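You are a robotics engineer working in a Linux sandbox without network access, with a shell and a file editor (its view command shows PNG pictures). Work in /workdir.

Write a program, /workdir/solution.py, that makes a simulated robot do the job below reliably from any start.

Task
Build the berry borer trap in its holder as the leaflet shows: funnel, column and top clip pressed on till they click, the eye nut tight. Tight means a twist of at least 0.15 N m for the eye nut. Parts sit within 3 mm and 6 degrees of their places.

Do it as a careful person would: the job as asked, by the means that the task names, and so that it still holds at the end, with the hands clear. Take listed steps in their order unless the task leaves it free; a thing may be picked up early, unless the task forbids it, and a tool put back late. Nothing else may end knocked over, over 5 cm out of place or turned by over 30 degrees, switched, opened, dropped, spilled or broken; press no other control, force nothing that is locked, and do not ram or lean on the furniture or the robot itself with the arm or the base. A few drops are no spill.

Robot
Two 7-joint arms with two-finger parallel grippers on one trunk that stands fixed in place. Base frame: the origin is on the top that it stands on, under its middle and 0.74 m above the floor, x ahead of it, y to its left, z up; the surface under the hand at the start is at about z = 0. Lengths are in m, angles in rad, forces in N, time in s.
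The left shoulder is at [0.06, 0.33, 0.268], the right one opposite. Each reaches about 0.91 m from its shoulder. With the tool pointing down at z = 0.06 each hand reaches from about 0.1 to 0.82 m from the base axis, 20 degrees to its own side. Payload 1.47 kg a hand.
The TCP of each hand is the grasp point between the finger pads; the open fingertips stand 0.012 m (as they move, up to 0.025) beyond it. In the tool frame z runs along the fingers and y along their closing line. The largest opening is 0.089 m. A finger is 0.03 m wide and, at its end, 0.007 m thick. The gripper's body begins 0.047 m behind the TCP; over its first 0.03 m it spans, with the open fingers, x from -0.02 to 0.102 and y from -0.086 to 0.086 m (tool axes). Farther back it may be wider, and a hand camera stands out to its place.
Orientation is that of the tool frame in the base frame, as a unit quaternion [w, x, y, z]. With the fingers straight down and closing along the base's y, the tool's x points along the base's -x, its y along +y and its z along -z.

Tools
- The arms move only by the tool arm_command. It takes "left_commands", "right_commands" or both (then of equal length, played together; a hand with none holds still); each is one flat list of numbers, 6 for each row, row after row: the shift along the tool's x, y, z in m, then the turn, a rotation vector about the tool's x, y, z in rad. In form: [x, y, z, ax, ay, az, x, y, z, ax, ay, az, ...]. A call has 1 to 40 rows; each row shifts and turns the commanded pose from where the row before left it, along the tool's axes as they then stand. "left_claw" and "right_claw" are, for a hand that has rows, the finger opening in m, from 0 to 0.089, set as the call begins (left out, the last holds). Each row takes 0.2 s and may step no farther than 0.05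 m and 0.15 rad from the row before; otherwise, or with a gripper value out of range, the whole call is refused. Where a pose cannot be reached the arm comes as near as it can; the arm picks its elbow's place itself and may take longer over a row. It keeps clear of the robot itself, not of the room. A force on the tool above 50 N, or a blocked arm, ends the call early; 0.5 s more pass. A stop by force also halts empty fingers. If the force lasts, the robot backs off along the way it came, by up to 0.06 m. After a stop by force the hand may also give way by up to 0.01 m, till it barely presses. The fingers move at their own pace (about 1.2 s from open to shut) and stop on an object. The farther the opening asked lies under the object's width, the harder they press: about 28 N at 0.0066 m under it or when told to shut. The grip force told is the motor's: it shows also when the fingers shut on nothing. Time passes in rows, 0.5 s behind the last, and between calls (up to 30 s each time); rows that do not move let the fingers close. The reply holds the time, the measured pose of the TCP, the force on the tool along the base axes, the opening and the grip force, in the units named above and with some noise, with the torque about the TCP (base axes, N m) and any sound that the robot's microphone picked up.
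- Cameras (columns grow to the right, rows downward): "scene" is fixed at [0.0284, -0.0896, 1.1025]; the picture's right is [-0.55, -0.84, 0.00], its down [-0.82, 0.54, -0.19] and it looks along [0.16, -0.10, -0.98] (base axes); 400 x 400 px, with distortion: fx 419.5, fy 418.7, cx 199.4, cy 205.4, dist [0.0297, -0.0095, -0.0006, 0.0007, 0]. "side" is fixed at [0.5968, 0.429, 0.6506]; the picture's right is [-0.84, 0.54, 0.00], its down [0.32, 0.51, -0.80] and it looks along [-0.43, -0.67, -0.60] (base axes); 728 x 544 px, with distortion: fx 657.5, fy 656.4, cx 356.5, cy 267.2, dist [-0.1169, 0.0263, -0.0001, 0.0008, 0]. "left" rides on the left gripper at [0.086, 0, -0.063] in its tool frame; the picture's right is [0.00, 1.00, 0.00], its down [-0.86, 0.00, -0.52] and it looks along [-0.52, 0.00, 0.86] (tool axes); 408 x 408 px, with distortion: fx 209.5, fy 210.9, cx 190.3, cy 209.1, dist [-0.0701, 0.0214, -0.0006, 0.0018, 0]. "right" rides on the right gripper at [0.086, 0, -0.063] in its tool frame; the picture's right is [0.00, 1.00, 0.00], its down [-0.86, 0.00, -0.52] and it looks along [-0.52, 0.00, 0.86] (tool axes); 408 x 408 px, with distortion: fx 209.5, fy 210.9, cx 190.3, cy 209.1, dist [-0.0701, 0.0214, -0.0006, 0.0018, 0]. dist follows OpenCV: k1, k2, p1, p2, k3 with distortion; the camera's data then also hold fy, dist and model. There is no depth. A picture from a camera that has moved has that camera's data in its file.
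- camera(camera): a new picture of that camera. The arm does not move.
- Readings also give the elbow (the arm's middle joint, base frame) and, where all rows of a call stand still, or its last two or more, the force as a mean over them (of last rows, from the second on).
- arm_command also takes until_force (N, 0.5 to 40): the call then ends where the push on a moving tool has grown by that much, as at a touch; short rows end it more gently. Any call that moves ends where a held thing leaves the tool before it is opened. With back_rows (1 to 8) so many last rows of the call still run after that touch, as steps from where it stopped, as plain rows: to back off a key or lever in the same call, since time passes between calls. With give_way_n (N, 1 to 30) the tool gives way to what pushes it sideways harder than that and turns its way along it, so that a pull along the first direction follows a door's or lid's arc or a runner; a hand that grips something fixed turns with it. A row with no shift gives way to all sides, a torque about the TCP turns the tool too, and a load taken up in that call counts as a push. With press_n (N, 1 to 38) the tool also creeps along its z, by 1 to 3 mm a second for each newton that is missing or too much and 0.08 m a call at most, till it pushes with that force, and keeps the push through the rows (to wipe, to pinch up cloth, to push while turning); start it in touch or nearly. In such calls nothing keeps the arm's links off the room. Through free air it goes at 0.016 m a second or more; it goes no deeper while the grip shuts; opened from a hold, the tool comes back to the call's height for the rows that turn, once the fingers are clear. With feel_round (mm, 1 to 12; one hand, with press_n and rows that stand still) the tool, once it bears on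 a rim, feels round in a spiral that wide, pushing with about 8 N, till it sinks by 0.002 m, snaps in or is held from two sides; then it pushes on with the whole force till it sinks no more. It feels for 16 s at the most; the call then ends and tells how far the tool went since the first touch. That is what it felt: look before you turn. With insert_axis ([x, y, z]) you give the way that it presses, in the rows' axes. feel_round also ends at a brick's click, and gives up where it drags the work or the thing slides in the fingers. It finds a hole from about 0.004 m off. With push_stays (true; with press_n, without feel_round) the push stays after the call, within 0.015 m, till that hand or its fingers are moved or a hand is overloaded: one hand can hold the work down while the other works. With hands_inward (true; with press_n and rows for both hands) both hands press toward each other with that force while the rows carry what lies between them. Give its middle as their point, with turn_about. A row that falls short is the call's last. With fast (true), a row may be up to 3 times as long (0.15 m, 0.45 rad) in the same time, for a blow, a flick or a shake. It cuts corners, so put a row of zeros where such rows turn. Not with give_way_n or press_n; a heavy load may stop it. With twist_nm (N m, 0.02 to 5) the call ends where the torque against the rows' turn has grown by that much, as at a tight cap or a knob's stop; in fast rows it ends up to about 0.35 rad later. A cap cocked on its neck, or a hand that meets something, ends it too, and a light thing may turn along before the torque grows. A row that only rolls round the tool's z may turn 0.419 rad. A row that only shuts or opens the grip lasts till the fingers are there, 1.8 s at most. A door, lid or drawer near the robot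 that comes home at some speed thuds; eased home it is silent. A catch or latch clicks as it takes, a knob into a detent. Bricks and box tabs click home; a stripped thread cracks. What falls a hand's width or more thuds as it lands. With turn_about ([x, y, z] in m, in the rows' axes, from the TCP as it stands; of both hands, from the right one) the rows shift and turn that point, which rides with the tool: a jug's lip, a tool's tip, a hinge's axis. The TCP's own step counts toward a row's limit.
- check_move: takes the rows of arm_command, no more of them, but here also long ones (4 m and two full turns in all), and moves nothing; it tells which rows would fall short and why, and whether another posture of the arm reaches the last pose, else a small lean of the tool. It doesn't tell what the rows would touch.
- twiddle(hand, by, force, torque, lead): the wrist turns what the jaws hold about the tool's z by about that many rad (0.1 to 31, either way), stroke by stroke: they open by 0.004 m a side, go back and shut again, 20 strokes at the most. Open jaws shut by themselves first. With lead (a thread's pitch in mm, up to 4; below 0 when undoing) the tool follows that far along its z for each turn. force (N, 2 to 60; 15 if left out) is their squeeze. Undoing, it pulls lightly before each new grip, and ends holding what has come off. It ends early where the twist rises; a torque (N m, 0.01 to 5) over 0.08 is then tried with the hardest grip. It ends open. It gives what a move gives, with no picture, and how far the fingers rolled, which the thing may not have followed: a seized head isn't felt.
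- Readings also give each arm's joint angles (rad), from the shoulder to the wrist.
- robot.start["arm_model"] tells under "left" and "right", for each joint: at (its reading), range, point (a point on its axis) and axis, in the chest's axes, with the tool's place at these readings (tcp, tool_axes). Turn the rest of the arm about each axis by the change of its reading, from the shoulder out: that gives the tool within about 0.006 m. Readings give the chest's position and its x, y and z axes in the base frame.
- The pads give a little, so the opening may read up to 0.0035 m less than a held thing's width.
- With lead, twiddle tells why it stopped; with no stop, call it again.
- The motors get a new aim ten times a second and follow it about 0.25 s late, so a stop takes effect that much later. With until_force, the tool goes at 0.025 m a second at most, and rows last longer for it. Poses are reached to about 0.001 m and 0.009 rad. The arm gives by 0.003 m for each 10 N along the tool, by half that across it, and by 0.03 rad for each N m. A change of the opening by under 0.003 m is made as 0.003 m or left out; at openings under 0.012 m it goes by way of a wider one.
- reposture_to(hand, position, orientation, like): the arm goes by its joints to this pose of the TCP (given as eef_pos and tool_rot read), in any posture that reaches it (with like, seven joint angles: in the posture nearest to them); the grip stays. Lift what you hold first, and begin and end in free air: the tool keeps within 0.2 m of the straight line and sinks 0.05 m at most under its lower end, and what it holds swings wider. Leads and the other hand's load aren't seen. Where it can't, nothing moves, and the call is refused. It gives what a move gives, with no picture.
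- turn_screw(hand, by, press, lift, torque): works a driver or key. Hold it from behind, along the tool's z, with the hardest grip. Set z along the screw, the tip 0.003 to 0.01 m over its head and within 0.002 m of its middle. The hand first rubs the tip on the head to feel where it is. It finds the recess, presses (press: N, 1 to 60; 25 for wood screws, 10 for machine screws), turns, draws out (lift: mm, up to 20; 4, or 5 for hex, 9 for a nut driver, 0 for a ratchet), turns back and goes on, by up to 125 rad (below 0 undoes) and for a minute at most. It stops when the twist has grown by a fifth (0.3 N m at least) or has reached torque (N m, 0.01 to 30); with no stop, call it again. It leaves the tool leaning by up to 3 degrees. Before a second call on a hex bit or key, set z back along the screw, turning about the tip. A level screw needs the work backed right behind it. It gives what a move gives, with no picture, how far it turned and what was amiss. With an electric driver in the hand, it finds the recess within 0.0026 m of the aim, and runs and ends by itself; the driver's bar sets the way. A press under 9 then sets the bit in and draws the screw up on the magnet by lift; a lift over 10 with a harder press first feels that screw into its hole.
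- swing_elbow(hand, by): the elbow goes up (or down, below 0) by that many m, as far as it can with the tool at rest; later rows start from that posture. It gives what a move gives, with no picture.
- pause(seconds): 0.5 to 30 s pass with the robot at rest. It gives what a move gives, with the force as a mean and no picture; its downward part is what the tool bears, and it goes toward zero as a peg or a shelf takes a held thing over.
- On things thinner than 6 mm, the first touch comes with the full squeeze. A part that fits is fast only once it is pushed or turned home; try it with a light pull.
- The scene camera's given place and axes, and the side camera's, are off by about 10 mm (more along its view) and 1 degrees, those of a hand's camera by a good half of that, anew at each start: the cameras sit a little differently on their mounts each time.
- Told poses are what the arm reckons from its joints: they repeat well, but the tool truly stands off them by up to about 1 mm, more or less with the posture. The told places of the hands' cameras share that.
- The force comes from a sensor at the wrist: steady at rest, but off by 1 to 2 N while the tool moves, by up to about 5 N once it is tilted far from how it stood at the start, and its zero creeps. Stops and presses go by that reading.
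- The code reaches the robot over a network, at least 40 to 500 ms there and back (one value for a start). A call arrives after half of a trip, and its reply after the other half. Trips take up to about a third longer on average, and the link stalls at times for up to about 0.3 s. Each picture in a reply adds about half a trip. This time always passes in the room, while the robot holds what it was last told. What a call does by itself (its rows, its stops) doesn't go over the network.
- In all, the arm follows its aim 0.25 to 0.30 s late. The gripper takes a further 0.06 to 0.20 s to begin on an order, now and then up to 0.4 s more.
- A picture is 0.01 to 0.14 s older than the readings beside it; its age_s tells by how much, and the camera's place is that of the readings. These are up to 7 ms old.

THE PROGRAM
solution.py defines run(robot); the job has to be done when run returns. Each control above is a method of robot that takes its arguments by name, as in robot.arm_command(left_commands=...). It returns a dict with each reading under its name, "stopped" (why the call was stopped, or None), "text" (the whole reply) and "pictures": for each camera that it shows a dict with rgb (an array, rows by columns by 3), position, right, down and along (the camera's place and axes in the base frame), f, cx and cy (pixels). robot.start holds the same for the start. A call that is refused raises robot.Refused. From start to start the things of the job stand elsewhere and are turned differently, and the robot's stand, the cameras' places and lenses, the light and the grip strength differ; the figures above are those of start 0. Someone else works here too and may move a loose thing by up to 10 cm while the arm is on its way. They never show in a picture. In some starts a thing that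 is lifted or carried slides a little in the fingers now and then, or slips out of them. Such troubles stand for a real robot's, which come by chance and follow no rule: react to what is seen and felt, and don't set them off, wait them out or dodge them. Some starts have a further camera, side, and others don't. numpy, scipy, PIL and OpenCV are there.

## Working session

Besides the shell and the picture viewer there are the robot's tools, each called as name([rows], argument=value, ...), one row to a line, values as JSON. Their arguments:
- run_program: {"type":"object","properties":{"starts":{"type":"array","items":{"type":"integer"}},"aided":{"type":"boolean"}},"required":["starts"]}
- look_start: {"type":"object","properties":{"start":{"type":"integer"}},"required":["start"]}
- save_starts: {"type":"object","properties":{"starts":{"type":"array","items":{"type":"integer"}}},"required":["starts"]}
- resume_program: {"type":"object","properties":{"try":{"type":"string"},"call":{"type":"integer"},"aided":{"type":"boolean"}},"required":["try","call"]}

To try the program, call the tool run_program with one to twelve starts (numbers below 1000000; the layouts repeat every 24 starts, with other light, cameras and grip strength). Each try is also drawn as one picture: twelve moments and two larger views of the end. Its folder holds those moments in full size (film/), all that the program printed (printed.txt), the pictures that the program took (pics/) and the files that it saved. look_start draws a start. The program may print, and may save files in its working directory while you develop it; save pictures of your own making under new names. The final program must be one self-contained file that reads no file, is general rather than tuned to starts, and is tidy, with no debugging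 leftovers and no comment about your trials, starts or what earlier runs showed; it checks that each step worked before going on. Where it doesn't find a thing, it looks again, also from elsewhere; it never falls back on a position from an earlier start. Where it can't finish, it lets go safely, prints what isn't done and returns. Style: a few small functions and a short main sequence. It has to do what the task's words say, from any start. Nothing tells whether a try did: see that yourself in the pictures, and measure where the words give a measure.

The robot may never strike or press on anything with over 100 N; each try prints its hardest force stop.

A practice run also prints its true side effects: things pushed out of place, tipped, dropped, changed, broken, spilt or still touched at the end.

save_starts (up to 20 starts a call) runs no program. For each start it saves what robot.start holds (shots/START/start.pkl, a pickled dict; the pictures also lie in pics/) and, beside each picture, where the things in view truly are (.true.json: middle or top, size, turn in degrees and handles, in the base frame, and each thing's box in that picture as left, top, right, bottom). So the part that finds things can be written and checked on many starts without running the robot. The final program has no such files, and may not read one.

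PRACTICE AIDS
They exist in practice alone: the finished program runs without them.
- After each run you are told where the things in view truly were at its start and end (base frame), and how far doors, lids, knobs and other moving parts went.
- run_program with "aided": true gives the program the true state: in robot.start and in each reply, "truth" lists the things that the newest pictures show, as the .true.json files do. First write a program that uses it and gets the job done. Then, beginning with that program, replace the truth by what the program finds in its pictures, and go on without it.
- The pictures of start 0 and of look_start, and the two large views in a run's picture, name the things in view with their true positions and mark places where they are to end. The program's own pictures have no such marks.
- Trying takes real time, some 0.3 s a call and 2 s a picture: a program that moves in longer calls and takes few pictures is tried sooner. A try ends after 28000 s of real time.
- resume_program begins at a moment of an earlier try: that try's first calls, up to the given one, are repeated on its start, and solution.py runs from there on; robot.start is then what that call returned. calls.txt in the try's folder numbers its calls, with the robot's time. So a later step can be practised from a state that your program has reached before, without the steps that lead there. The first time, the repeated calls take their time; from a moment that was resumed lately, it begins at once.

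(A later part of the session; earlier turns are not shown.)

View /workdir/tmp/a.png

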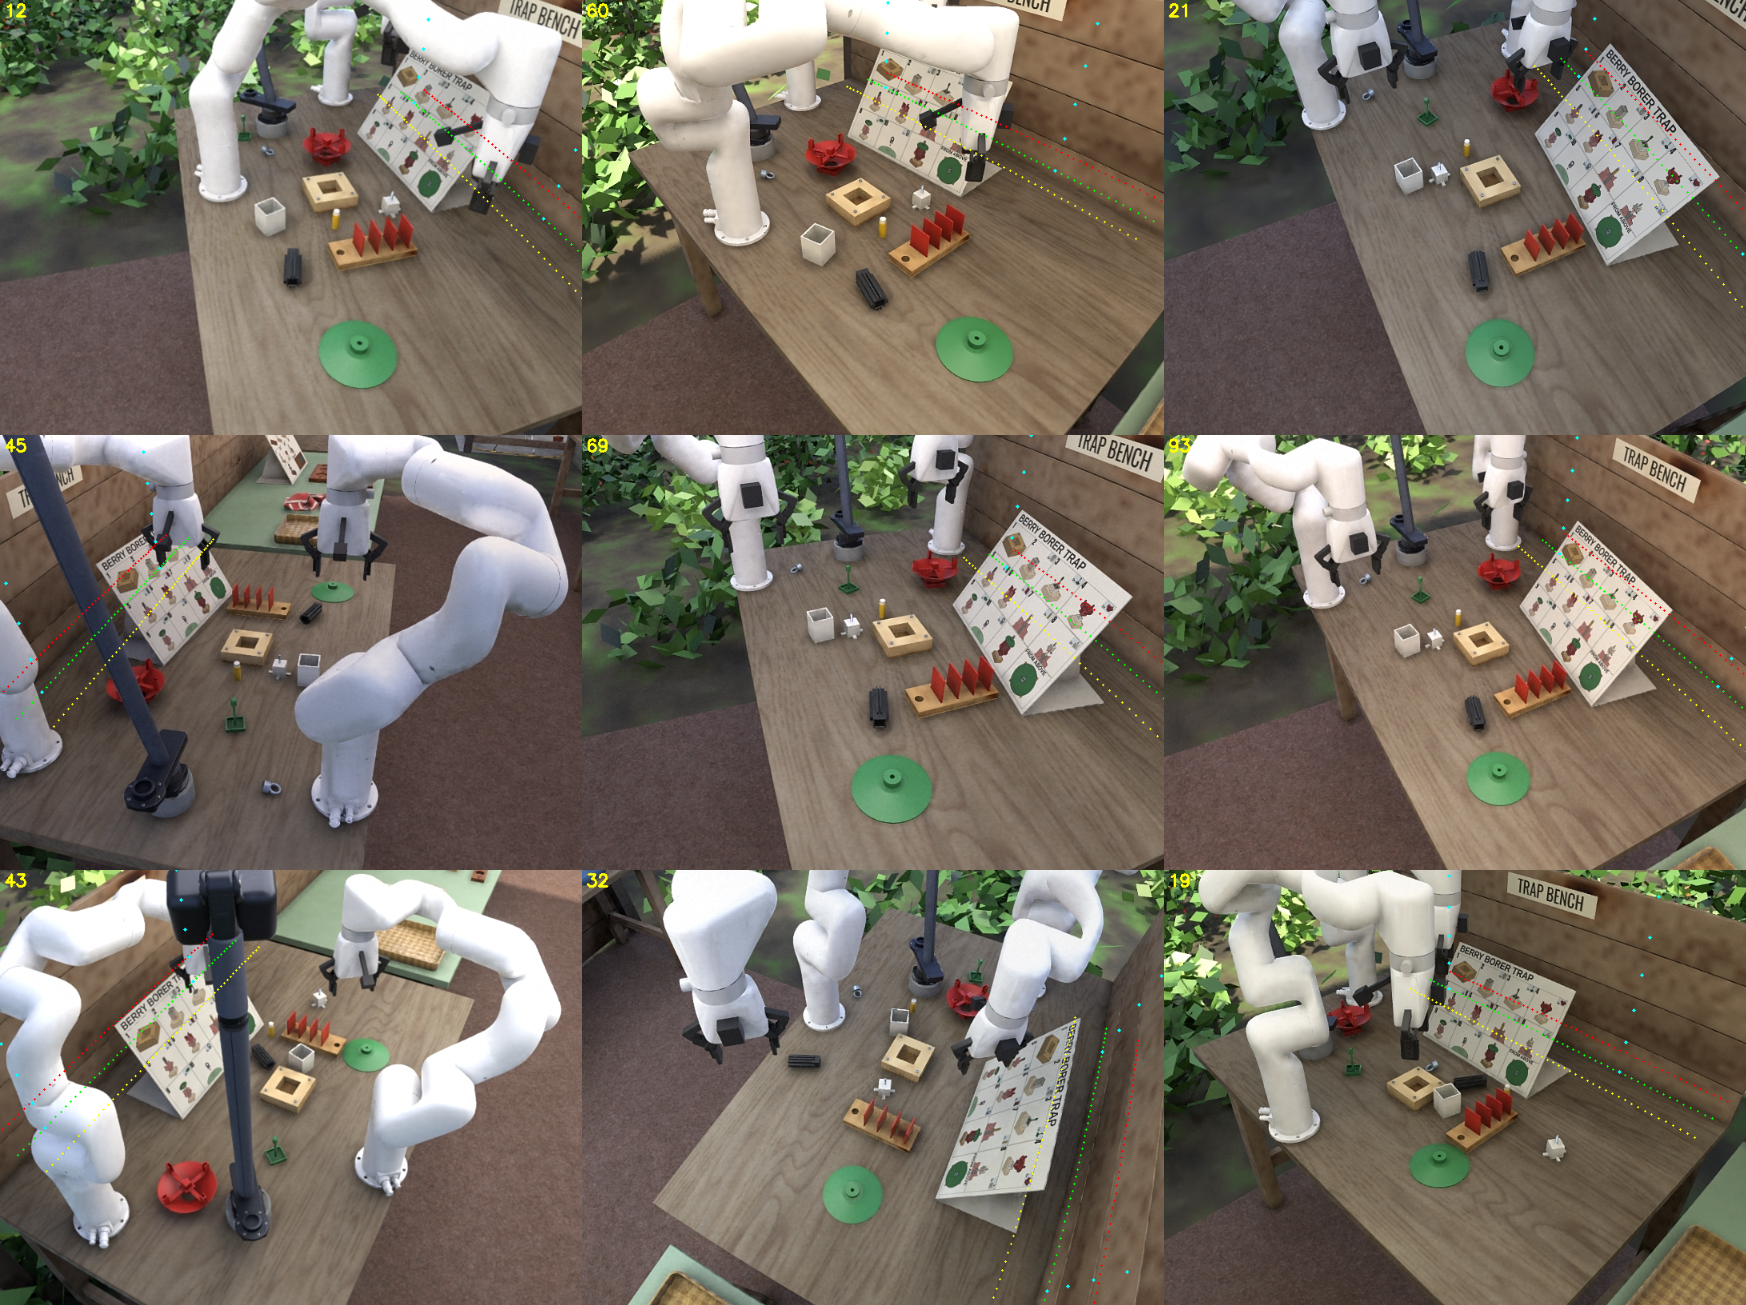

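```bash
cd /workdir && ls -la . dev tmp runs
```

```text
.:
total 52
drwxr-xr-x  8 agent agent  4096 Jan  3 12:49 .
drwxr-xr-x 22 root  root   4096 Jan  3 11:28 ..
drwxr-xr-x  2 agent agent  4096 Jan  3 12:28 dev
drwxr-xr-x  2 agent agent  4096 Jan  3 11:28 pics
drwxr-xr-x  7 agent agent  4096 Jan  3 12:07 runs
drwxr-xr-x 52 agent agent  4096 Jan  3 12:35 shots
-rw-r--r--  1 agent agent 12748 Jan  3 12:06 solution.py
drwxr-xr-x  3 agent agent  4096 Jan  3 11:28 start0
drwxr-xr-x  2 agent agent  4096 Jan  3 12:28 tmp

dev:
total 60
drwxr-xr-x 2 agent agent 4096 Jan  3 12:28 .
drwxr-xr-x 8 agent agent 4096 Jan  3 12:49 ..
-rw-r--r-- 1 agent agent  902 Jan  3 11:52 ex1.py
-rw-r--r-- 1 agent agent 2883 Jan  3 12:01 ex2.py
-rw-r--r-- 1 agent agent 1264 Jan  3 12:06 ex3.py
-rw-r--r-- 1 agent agent 5061 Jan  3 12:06 exlib.py
-rw-r--r-- 1 agent agent 4992 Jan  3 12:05 kin1.py
-rw-r--r-- 1 agent agent 3880 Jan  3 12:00 lib0.py
-rw-r--r-- 1 agent agent 2338 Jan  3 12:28 models.py
-rw-r--r-- 1 agent agent 1431 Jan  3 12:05 p0_geom.py
-rw-r--r-- 1 agent agent 4364 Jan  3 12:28 p1_shape.py
-rw-r--r-- 1 agent agent 2175 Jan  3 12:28 view0.py

runs:
total 28
drwxr-xr-x 7 agent agent 4096 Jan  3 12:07 .
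drwxr-xr-x 8 agent agent 4096 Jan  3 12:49 ..
drwxr-xr-x 3 agent agent 4096 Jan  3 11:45 002_start1
drwxr-xr-x 4 agent agent 4096 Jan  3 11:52 004_start0
drwxr-xr-x 4 agent agent 4096 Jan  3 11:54 005_start0
drwxr-xr-x 4 agent agent 4096 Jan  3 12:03 006_start0
drwxr-xr-x 4 agent agent 4096 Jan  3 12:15 007_start0

tmp:
total 15572
drwxr-xr-x 2 agent agent    4096 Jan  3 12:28 .
drwxr-xr-x 8 agent agent    4096 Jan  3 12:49 ..
-rw-r--r-- 1 agent agent 3681990 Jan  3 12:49 a.png
-rw-r--r-- 1 agent agent 3286459 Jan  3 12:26 b.png
-rw-r--r-- 1 agent agent    6898 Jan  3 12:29 b0.pkl
-rw-r--r-- 1 agent agent     342 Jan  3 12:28 base.py
-rw-r--r-- 1 agent agent    5777 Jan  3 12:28 bundle.py
-rw-r--r-- 1 agent agent 3068384 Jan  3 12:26 c.png
-rw-r--r-- 1 agent agent     679 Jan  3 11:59 m.py
-rw-r--r-- 1 agent agent     576 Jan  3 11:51 mont.py
-rw-r--r-- 1 agent agent 2979682 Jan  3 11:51 scene_a.png
-rw-r--r-- 1 agent agent 2871765 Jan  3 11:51 scene_b.png
-rw-r--r-- 1 agent agent    1041 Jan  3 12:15 sheet.py
-rw-r--r-- 1 agent agent    1557 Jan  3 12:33 t.py
```

```bash
cd /workdir && cat dev/p0_geom.py dev/kin1.py dev/p1_shape.py
```

```text
import itertools
from dataclasses import dataclass, field

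import cv2
import numpy as np
from scipy import ndimage
from scipy.spatial.transform import Rotation

PI = np.pi
MM = 0.001
X, Y, Z = np.eye(3)
HANDS = ("left", "right")


# ---------------------------------------------------------------- poses (4 x 4 matrices)

def unit(v):
    return v / np.linalg.norm(v, axis=-1, keepdims=True)


def pose(position=(0, 0, 0), turn=(0, 0, 0)):
    """The pose at a position, turned by a rotation vector or a rotation matrix."""
    T = np.eye(4)
    T[:3, :3] = turn if np.ndim(turn) == 2 else cv2.Rodrigues(np.array(turn, float))[0]
    T[:3, 3] = position
    return T


def shift(x=0.0, y=0.0, z=0.0):
    return pose((x, y, z))


def spin(axis, angle):
    return pose(turn=axis * angle)


def inv(T):
    return pose(-T[:3, :3].T @ T[:3, 3], T[:3, :3].T)


def apply(T, points):
    return points @ T[:3, :3].T + T[:3, 3]


def turn_of(T):
    return Rotation.from_matrix(T[..., :3, :3]).as_rotvec()


def yaw_of(T):
    return np.arctan2(T[1, 0], T[0, 0])


def gap(A, B):
    """Distance and angle between two poses."""
    return np.linalg.norm(A[:3, 3] - B[:3, 3]), np.linalg.norm(turn_of(inv(A) @ B))


def between(A, B, share):
    """The pose that share of the straight way from A to B."""
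    return pose(A[:3, 3] + share * (B[:3, 3] - A[:3, 3]), (A @ pose(turn=share * turn_of(inv(A) @ B)))[:3, :3])


DOWN = spin(X, PI)

def tip_depth(width):
    """How far the fingertips stand beyond the TCP at this opening."""
    return np.sqrt(0.055 ** 2 - (width / 2 - 0.009) ** 2) - 0.030


def hand_balls(width):
    """Balls (x, y, z, radius) that cover the gripper at this opening, in the tool frame."""
    tip, half = tip_depth(width), width / 2
    balls = [(x, s * (half + 0.0035), tip - z, 0.004) for s in (-1, 1) for x in (-0.012, -0.004, 0.004, 0.012)
             for z in (0.0035, 0.012, 0.02)]
    balls += [(x, s * (half + 0.007), tip - z, 0.008) for s in (-1, 1) for x in (-0.008, 0.008) for z in (0.028, 0.04)]
    balls += [(0, s * (half + y), tip - z, 0.016) for s in (-1, 1) for y, z in ((0.012, 0.052), (0.027, 0.07))]
    balls += [(0, s * y, z, r) for s in (-1, 1) for y, z, r in ((0.02, -0.068, 0.024), (0.022, -0.095, 0.036))]
    balls += [(0, 0, -0.13, 0.05), (-0.04, 0, -0.085, 0.028), (0.058, 0, -0.088, 0.014), (0.091, 0, -0.07, 0.022)]
    return np.array(balls)


class Chain:
    """Kinematics of one arm, for many postures at once."""

    def __init__(self, start, hand):
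        model = start["arm_model"][hand]
        chest = pose(start["chest position"], np.array(start["chest axes"]).T)
        self.at = np.array(model["at"])
        self.low, self.high = np.array(model["range"]).T
        self.points = apply(chest, np.array(model["point"]))
        self.axes = unit(np.array(model["axis"]) @ chest[:3, :3].T)
        self.tool = chest @ pose(model["tcp"], Rotation.from_matrix(np.array(model["tool_axes"]).T).as_matrix())
        self.sense = np.array([np.sign(self.axes[0, 2]), 1] * 4)[:7]

    def forward(self, q):
        """Tool poses, joint points and joint axes of the postures q."""
        R, t = np.tile(np.eye(3), (len(q), 1, 1)), np.zeros((len(q), 3))
        points, axes = np.empty((2, len(q), 7, 3))
        for i, angle in enumerate((q - self.at).T):
            points[:, i], axes[:, i] = R @ self.points[i] + t, R @ self.axes[i]
            R = R @ Rotation.from_rotvec(angle[:, None] * self.axes[i]).as_matrix()
            t = points[:, i] - R @ self.points[i]
        T = np.tile(np.eye(4), (len(q), 1, 1))
        T[:, :3, :3], T[:, :3, 3] = R, t
        return T @ self.tool, points, axes

    def solve(self, goals, q, rounds=14, swivel=None):
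        """Postures near q that reach the goals, and whether they do; swivel draws the third joint to a value."""
        for i in range(rounds):
            T, points, axes = self.forward(q)
            error = np.c_[goals[:, :3, 3] - T[:, :3, 3], 0.3 * turn_of(goals @ T.transpose(0, 2, 1))][..., None]
            J = np.concatenate([np.cross(axes, T[:, None, :3, 3] - points), 0.3 * axes], 2).transpose(0, 2, 1)
            Ji = J.transpose(0, 2, 1) @ np.linalg.inv(J @ J.transpose(0, 2, 1) + 2e-4 * np.eye(6))
            wish = np.zeros((len(q), 7, 1))
            if swivel is not None and i < rounds - 6:
                wish[:, 2, 0] = swivel - q[:, 2]
            step = (wish + Ji @ (error - J @ wish))[..., 0]
            q = q + step * np.minimum(1, 0.5 / (np.abs(step).max(1, keepdims=True) + 1e-9))
            if swivel is not None:
                q[:, 4::2] = (q[:, 4::2] + PI) % (2 * PI) - PI
        margin = np.minimum(q - self.low, self.high - q).min(1)
        return q, (np.linalg.norm(error[..., 0], axis=1) < MM) & (margin > 0.06)

    def postures(self, goals, swivels=(0.0,), flips=(False,)):
        """For each goal, postures with these elbow swivels and wrist flips: (goal index, posture) pairs."""
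        index, swivel, flip = np.array(list(itertools.product(range(len(goals)), swivels, flips))).T
        index = index.astype(int)
        reach = goals[index, :3, 3] - 0.25 * goals[index, :3, 2] - self.points[0]
        q = np.tile([0, -0.2, 0, 1.8, 0, 1.4, 0], (len(index), 1))
        q[:, 0] = (np.arctan2(reach[:, 1], reach[:, 0]) - 0.9 * swivel) * self.sense[0]
        q[:, 2], q[:, 4], q[:, 5] = swivel * self.sense[0], flip * PI, 1.4 - 2.4 * flip
        now = self.forward(q)[0][:, :3, :3].transpose(0, 2, 1) @ goals[index, :3, :3]
        q[:, 6] = np.arctan2(now[:, 1, 0] - now[:, 0, 1], now[:, 0, 0] + now[:, 1, 1]) * self.sense[6]
        q, good = self.solve(goals[index], q, 24, swivel * self.sense[0])
        return index[good], q[good]

    def balls(self, q, extra):
        """Balls that cover the arm's links and the extra balls of the tool frame, for each posture."""
        T, p, a = self.forward(q)
        links = [(p[:, 1] + s * (p[:, 3] - p[:, 1]), 0.1) for s in (0.3, 0.65, 1.0)]
        links += [(p[:, 3] + s * (p[:, 5] - p[:, 3]), r) for s, r in ((0.25, 0.1), (0.5, 0.085), (0.75, 0.085))]
        links += [(p[:, 5], 0.08), (p[:, 6] - 0.1 * T[:, :3, 2], 0.06), (p[:, 6] - 0.04 * T[:, :3, 2], 0.055)]
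        centres = np.concatenate([np.stack([c for c, _ in links], 1),
                                  extra[:, :3] @ T[:, :3, :3].transpose(0, 2, 1) + T[:, None, :3, 3]], 1)
        return centres, np.r_[[r for _, r in links], extra[:, 3]]


# ---------------------------------------------------------------- solids

def loft(outline, *levels, at=np.eye(4)):
    """A convex solid: an outline, scaled and lifted by each (size, z) of levels. Sizes in mm."""
    rings = [np.c_[outline * size, np.full(len(outline), z)] for size, z in levels]
    return apply(at, np.array(rings) * MM)


def polygon(corners):
    angles = np.arange(corners) * 2 * PI / corners
    return np.c_[np.cos(angles), np.sin(angles)] / 2


SQUARE = np.array([[1, -1], [1, 1], [-1, 1], [-1, -1]]) / 2
ROUND = polygon(32)


def box(x, y, z):
    """A box between the given bounds, in mm."""
    return loft(SQUARE * [x[1] - x[0], y[1] - y[0]] + [sum(x) / 2, sum(y) / 2], (1, z[0]), (1, z[1]))


def fourfold(*solids):
    return [apply(spin(Z, k * PI / 2), solid) for k in range(4) for solid in solids]


def tube(outer, inner, z):
    return fourfold(box((inner / 2, outer / 2), (-outer / 2, outer / 2), z))


def bounding_planes(solid):
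    """The planes (normal, offset) of a solid's bottom, its sides and its top."""
    ahead = np.roll(solid, -1, 1)
    sides = np.cross(ahead[:-1] - solid[1:], ahead[1:] - solid[:-1]).reshape(-1, 3)
    caps = np.cross(solid[[0, -1], 1] - solid[[0, -1], 0], solid[[0, -1], 2] - solid[[0, -1], 1])
    normals = unit(np.vstack([-caps[0], sides, caps[1]]))
    return np.c_[normals, (normals @ solid.reshape(-1, 3).T).max(1)]


def edges_of(solid):
    """Each edge as (from, to, index of one face, index of the other)."""
    rings, corners = solid.shape[:2]

    def face(ring, corner):
        return int(np.clip(1 + ring * corners + corner % corners, 0, 1 + (rings - 1) * corners)) if ring >= 0 else 0

    for ring, corner in itertools.product(range(rings), range(corners)):
        yield solid[ring, corner], solid[ring, (corner + 1) % corners], face(ring - 1, corner), face(ring, corner)
        if ring < rings - 1:
            yield solid[ring, corner], solid[ring + 1, corner], face(ring, corner - 1), face(ring, corner)


class Shape:
    """A union of convex solids, with points along its free edges."""

    def __init__(self, solids, spacing=2 * MM):
        self.solids = solids
        planes = [bounding_planes(solid) for solid in solids]
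        self.planes, self.starts = np.vstack(planes), np.cumsum([0] + [len(p) for p in planes[:-1]])
        self.corners = np.vstack([solid.reshape(-1, 3) for solid in solids])
        self.low, self.high = self.corners.min(0), self.corners.max(0)
        samples = []
        for solid, faces in zip(solids, planes):
            for a, b, i, j in edges_of(solid):
                count = max(1, round(np.linalg.norm(b - a) / spacing))
                samples += [(a + (b - a) * (k + 0.5) / count, unit(b - a), faces[i, :3], faces[j, :3])
                            for k in range(count)]
        points, along, first, second = np.array(samples).transpose(1, 0, 2)
        self.free = ~(self.contains(points + 0.2 * MM * (first - 0.4 * second))
                      | self.contains(points + 0.2 * MM * (second - 0.4 * first)))
        self.all_points = points
        self.points, self.along, self.first, self.second = (a[self.free] for a in (points, along, first, second))

    def contains(self, points):
        outside = points @ self.planes[:, :3].T - self.planes[:, 3]
        return (np.maximum.reduceat(outside, self.starts, axis=1) < 0).any(1)

    def hides(self, points, eye, slack=-0.1 * MM):
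        """Whether the shape, grown by slack, lies between each point and the eye."""
        room = self.planes[:, 3] + slack - points @ self.planes[:, :3].T
        rate = (eye - points) @ self.planes[:, :3].T + 1e-12
        share = room / rate
        enter = np.maximum.reduceat(np.where(rate < 0, share, 0), self.starts, axis=1)
        leave = np.minimum.reduceat(np.where(rate > 0, share, 1), self.starts, axis=1)
        return (np.maximum(enter, 0) < np.minimum(leave, 1)).any(1)

    def visible_edges(self, eye):
        """Indices of the edge points that show from eye as an outline or as a sharp crease."""
        sight = unit(eye - self.points)
        a, b = (sight * self.first).sum(1), (sight * self.second).sum(1)
        crease = (np.minimum(a, b) > 0) & ((self.first * self.second).sum(1) < 0.5)
        index = np.flatnonzero((a * b < 0) | crease)
        return index[~self.hides(self.points[index], eye)]
```

```bash
cd /workdir && cat dev/models.py dev/view0.py dev/exlib.py
```

```text
P0=dict(
 holder=dict(W=116,w=52.5,H=36,F=6),
 jar=dict(W=50,w=45,H=62,F=2.5),
 strainer=dict(W=42,w=37,h=8,f=2,d=5,D=11,z0=63,H=78,c=1.2),
 funnel=dict(S=56,s=14,z1=20,d1=44,D=134,zr=48,t=2.5,sw=4,zs=51,hub=24,B=16,c=1.5,zb=67,p0=52,p1=64,pw=4,ps=2,H=76,pb=61.5),
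 column=dict(W=24,w=18,H=85,r=18,a=2,b=4,z0=0,z1=72),
 vane=dict(W=49,t=3,H=72),
 rack=dict(x0=-115,x1=75,W=66,H=18),
 vial=dict(D=16,d=14,h=42,H=52,c=1.2),
 clip=dict(W=30,H=32,L=28,tw=3.5,th=3,d=6,T=57),
 roof=dict(D=136,t=2.5,d=38,z=20,hub=26,H=31,hole=7),
 nut=dict(D=22,h=13,R=10,r=3,zc=24,hole=7.5),
)
def ring_solids(R,r,zc,n=12):
    out=[]
    for k in range(n):
        a,b=2*PI*k/n,2*PI*(k+1)/n
        sec=lambda t:[( (R+2*r*u)*np.cos(t),-2*r*v,zc+(R+2*r*u)*np.sin(t)) for u,v in polygon(12)]
        out.append(np.array([sec(a),sec(b)])[:,::-1]*MM)
    return out
def solids(n,p):
    g=type('P',(),p)
    if n=='holder': return tube(g.W,g.w,(g.F,g.H))
    if n=='jar': return tube(g.W,g.w,(0,g.H))
    if n=='strainer': return tube(g.W,g.w,(0,g.h))+[loft(ROUND,(g.d,g.f),(g.d,g.z0+1)),loft(ROUND,(g.D-2*g.c,g.z0),(g.D,g.z0+g.c),(g.D,g.H-g.c),(g.D-2*g.c,g.H))]
    if n=='funnel': return [loft(SQUARE,(g.S,0),(g.S,g.s)),loft(polygon(48),(g.d1,g.z1),(g.D,g.zr-g.t),(g.D,g.zr)),loft(SQUARE,(g.hub,g.zr-1),(g.hub,g.zs)),loft(SQUARE,(g.B,g.zs-1),(g.B,g.zb-g.c),(g.B-2*g.c,g.zb))]+fourfold(box((0,g.p1),(-g.sw,g.sw),(g.zr-1,g.zs)),box((g.p0,g.p1),(g.ps,g.pw),(g.zs-1,g.H)),box((g.p0,g.p1),(-g.pw,-g.ps),(g.zs-1,g.H)),box((g.pb,g.p1),(-g.pw,g.pw),(g.zs-1,g.H)))
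    if n=='column': return tube(g.W,g.w,(0,g.H))+fourfold(box((g.W/2-1,g.r),(g.a,g.b),(g.z0,g.z1)),box((g.W/2-1,g.r),(-g.b,-g.a),(g.z0,g.z1)))
    if n=='vane': return [box((-g.W/2,g.W/2),(-g.t/2,g.t/2),(0,g.H))]
    if n=='rack': return [box((-g.W/2,g.W/2),(g.x0,g.x1),(0,g.H))]
    if n=='vial': return [loft(ROUND,(g.D,0),(g.D,g.h)),loft(ROUND,(g.d,g.h-1),(g.d,g.H-g.c),(g.d-2*g.c,g.H))]
    if n=='clip': return [loft(SQUARE,(g.W,0),(g.W,g.H)),loft(ROUND,(g.d,g.H-1),(g.d,g.T))]+fourfold(box((0,g.L),(-g.tw,g.tw),(0,g.th)))
    if n=='roof': return [loft(polygon(48),(g.D,0),(g.D,g.t),(g.d,g.z)),loft(ROUND,(g.hub,g.z-1),(g.hub,g.H)),loft(ROUND,(g.hole,g.H-1),(g.hole,g.H+0.15))]
    if n=='nut': return [loft(ROUND,(g.D,0),(g.D,g.h)),loft(ROUND,(g.hole,-0.15),(g.hole,1))]+ring_solids(g.R,g.r,g.zc)
class View:
    def __init__(self,picture,fix=np.eye(4)):
        self.rgb=picture['rgb']; self.pic=picture
        self.told=pose(picture['position'],Rotation.from_matrix(np.c_[picture['right'],picture['down'],picture['along']]).as_matrix())
        self.pose=self.told@fix
        self.focal=np.array([picture['f'],picture.get('fy',picture['f'])]); self.centre=np.array([picture['cx'],picture['cy']]); self.dist=np.array(picture.get('dist',np.zeros(5)),float)
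        self.shade=np.log(cv2.GaussianBlur(self.rgb.astype(np.float32),(0,0),0.6)+25)
    def pixels(self,P):
        x,y=P[...,0]/np.maximum(P[...,2],1e-3),P[...,1]/np.maximum(P[...,2],1e-3); k1,k2,p1,p2,k3=self.dist; r=np.minimum(x*x+y*y,3); g=1+r*(k1+r*(k2+r*k3))
        return np.stack([x*g+2*p1*x*y+p2*(r+2*x*x),y*g+p1*(r+2*y*y)+2*p2*x*y],-1)*self.focal+self.centre
    def project(self,P): return self.pixels(apply(inv(self.pose),P))
    def rays(self,uv):
        K=np.array([[self.focal[0],0,self.centre[0]],[0,self.focal[1],self.centre[1]],[0,0,1]])
        n=cv2.undistortPointsIter(np.array(uv,float).reshape(-1,1,2),K,self.dist,None,None,(3,30,1e-9))[:,0]
        return np.c_[n,np.ones(len(n))]@self.pose[:3,:3].T
    def ground(self,uv,z=0):
        d=self.rays(uv); return self.pose[:3,3]+d*((z-self.pose[2,3])/d[:,2])[:,None]
def sample(img,uv):
    s=uv.shape[:-1]; u=uv.reshape(s[0],-1,2).astype(np.float32)
    return np.stack([ndimage.map_coordinates(img[...,c],[u[...,1],u[...,0]],order=1,mode='nearest') for c in range(3)],-1).reshape(*s,3)
def find_edges(v,uv,n,reach,raw=False):
    t=np.arange(-reach-1,reach+1.01,0.5); tang=n[:,::-1]*[1,-1]
    img=cv2.GaussianBlur(v.rgb.astype(np.float32),(0,0),0.6)
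    prof=sum(sample(img,uv[:,None]+n[:,None]*t[None,:,None]+tang[:,None]*k) for k in (-1,0,1))/3
    g=np.linalg.norm(prof[:,2:]-prof[:,:-2],axis=-1); t=t[1:-1]
    rel=g/(np.linalg.norm(prof[:,1:-1],axis=-1)+40)
    peak=(g[:,1:-1]>=g[:,:-2])&(g[:,1:-1]>g[:,2:])
    sc=np.sqrt(rel[:,1:-1])*peak*np.exp(-0.5*(t[1:-1]/(0.7*reach))**2)
    k=sc.argmax(1)+1; i=np.arange(len(k)); a,b,c=g[i,k-1],g[i,k],g[i,k+1]
    return t[k]+0.25*(a-c)/np.minimum(a-2*b+c,-1e-6), rel[i,k]*peak[i,k-1]
import pickle, time
np.set_printoptions(precision=4,suppress=True,linewidth=170)
CAM=pose((0.086,0,-0.063),Rotation.from_matrix(np.array([[0,1,0],[-0.856,0,-0.517],[-0.517,0,0.856]]).T).as_matrix())
def prism(T,half,rr=0): return (T,np.array(half,float),rr)
def sdf(C,obs):
    out=C[...,2].copy()
    for T,h,r in obs:
        q=np.abs((C-T[:3,3])@T[:3,:3])-h
        a=q[...,:2]+r
        dxy=np.linalg.norm(np.maximum(a,0),axis=-1)+np.minimum(a.max(-1),0)-r
        out=np.minimum(out,np.hypot(np.maximum(dxy,0),np.maximum(q[...,2],0))+np.minimum(np.maximum(dxy,q[...,2]),0))
    return out
def truth_obs(truth):
    obs=[prism(shift(0,0,0.05),(0.055,0.055,0.05),0.055),prism(shift(-0.035,0,0.1),(0.09,0.035,0.02)),prism(shift(-0.02,0,0.1)@spin(Y,-0.38)@shift(z=0.5),(0.03,0.03,0.5))]
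    for s in (-1,1): obs.append(prism(shift(0.06,s*0.33,0.16),(0.065,0.065,0.16),0.065))
    for t in truth:
        T=pose(t['centre'],Z*np.radians(t['yaw'])); s=np.array(t['size'])/2
        if t['name']=='leaflet':
            obs.append(prism(T@shift(0,-0.025,0)@spin(X,np.radians(63))@shift(0,0,-0.05),(0.21,0.15,0.05)))
            obs.append(prism(T@shift(0,0.25,0),(1,0.05,0.5)))
        elif t['tilt']: obs.append(prism(T,(s.max(),s.max(),t['centre'][2]+0.008),s.max()))
        else: obs.append(prism(T,s,s[0] if s[0]>0.06 else 0))
    return obs
class Ex:
    def __init__(s,robot):
        s.r=robot; s.last=dict(robot.start); s.log=[]
        st=robot.start
        if 'arm_model' not in st: st=pickle.load(open('/workdir/shots/0/start.pkl','rb'))
        s.K={h:Chain(st,h) for h in HANDS}; s.obs=[]; s.cmd={h:s.T(h) for h in HANDS}; s.held={h:np.zeros((0,4)) for h in HANDS}
    def call(s,name,**kw):
        r=getattr(s.r,name)(**kw); s.last={**s.last,**r}; return r
    def q(s,h): return np.array(s.last[h+'_joint angles'])
    def T(s,h):
        w,x,y,z=s.last[h+'_tool_rot']; return pose(s.last[h+'_eef_pos'],Rotation.from_quat([x,y,z,w]).as_matrix())
    def clear(s,h,q):
        C,r=s.K[h].balls(q,np.vstack([hand_balls(s.last[h+'_width']),s.held[h]]))
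        d=(sdf(C[:,1:],s.obs)-r[1:]); d[:,:2]+=0.06
        o='left' if h=='right' else 'right'
        Co,ro=s.K[o].balls(s.q(o)[None],hand_balls(0.089)[-12:])
        d2=(np.linalg.norm(C[:,:,None]-Co[0],axis=-1)-r[:,None]-ro).min((1,2))
        return np.minimum(d.min(1),d2)
    def free(s,h,a,b,m=0.008):
        n=int(np.abs(a-b).max()/0.03)+3
        c=s.clear(h,np.linspace(a,b,n)); return c.min()>min(m,c[0]-0.002,c[-1]-0.002)
    def rep(s,h,q):
        T=s.K[h].forward(q[None])[0][0]; x,y,z,w=Rotation.from_matrix(T[:3,:3]).as_quat()
        r=s.call('reposture_to',hand=h,position=T[:3,3].tolist(),orientation=[float(v) for v in (w,x,y,z)],like=q.tolist()); s.cmd[h]=T
        if r['stopped'] or np.abs(s.q(h)-q).max()>0.2: print('REP',r['stopped'],q,s.q(h))
    def up(s,h,q,z):
        T=s.K[h].forward(q[None])[0][0]; T[2,3]=max(z,T[2,3]); return s.K[h].solve(T[None],q[None])[0][0]
    def goto(s,h,goals,m=0.008,flips=(0,)):
        i,q=s.K[h].postures(np.array(goals),(0,-0.5,0.5,-1,1),flips)
        if not len(q): return None
        c=s.clear(h,q); cost=np.abs(q[:,2])+i*10
        for k in np.argsort(cost):
            if c[k]<m: continue
            a=s.q(h)
            for path in ([q[k]],*[[s.up(h,a,z),s.up(h,q[k],z),q[k]] for z in (0.2,0.3,0.4)]):
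                if all(s.free(h,u,v) for u,v in zip([a]+path,path)):
                    try:
                        for w in path:
                            if np.abs(w-s.q(h)).max()>0.02: s.rep(h,w)
                        return i[k]
                    except s.r.Refused as e: print('refused',e); break
        return None
    def rows(s,h,T,step=0.03,turn=0.12):
        A=s.cmd[h]; d,a=gap(A,T); n=max(1,int(np.ceil(max(d/step,a/turn))))
        P=[between(A,T,i/n) for i in range(n+1)]
        return [float(v) for u,w in zip(P,P[1:]) for D in [inv(u)@w] for v in (*D[:3,3],*turn_of(D))]
    def line(s,h,T,step=0.03,claw=None,**kw):
        if claw is not None: kw[h+'_claw']=claw
        r=s.call('arm_command',**{h+'_commands':s.rows(h,T,step)},**kw); s.cmd[h]=s.T(h) if r['stopped'] else T
        return r
    def grip(s,h,w): return s.call('arm_command',**{h+'_commands':[0]*6,h+'_claw':w})
    def snap(s,h,tag=''):
        r=s.call('camera',camera=h); s.log.append(dict(tag=tag,cam=h,pic=r['pictures'][h],state={k:v for k,v in s.last.items() if k not in('pictures','text','arm_model')}))
    def save(s): pickle.dump(s.log,open('log.pkl','wb'))
    def show(s,h,tag=''):
        l=s.last; print(tag,l['clock'],'p',np.array(l[h+'_eef_pos']),'F',l[h+'_force'],'M',l[h+'_wrist_torque'],'w',l[h+'_width'],l[h+'_finger_force'],l['stopped'],[x for x in l['text'].split('\n') if not x.startswith(('left','right','chest','clock'))])
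def view(target,az,el,dist,off=0.0,roll=0.0):
    a=-np.array([np.cos(az)*np.cos(el),np.sin(az)*np.cos(el),np.sin(el)]); r=np.array([np.sin(az),-np.cos(az),0]); d=np.cross(a,r)
    return pose(np.array(target)-a*dist,np.stack([r,d,a],1))@spin(Z,roll)@spin(X,-off)@inv(CAM)
```

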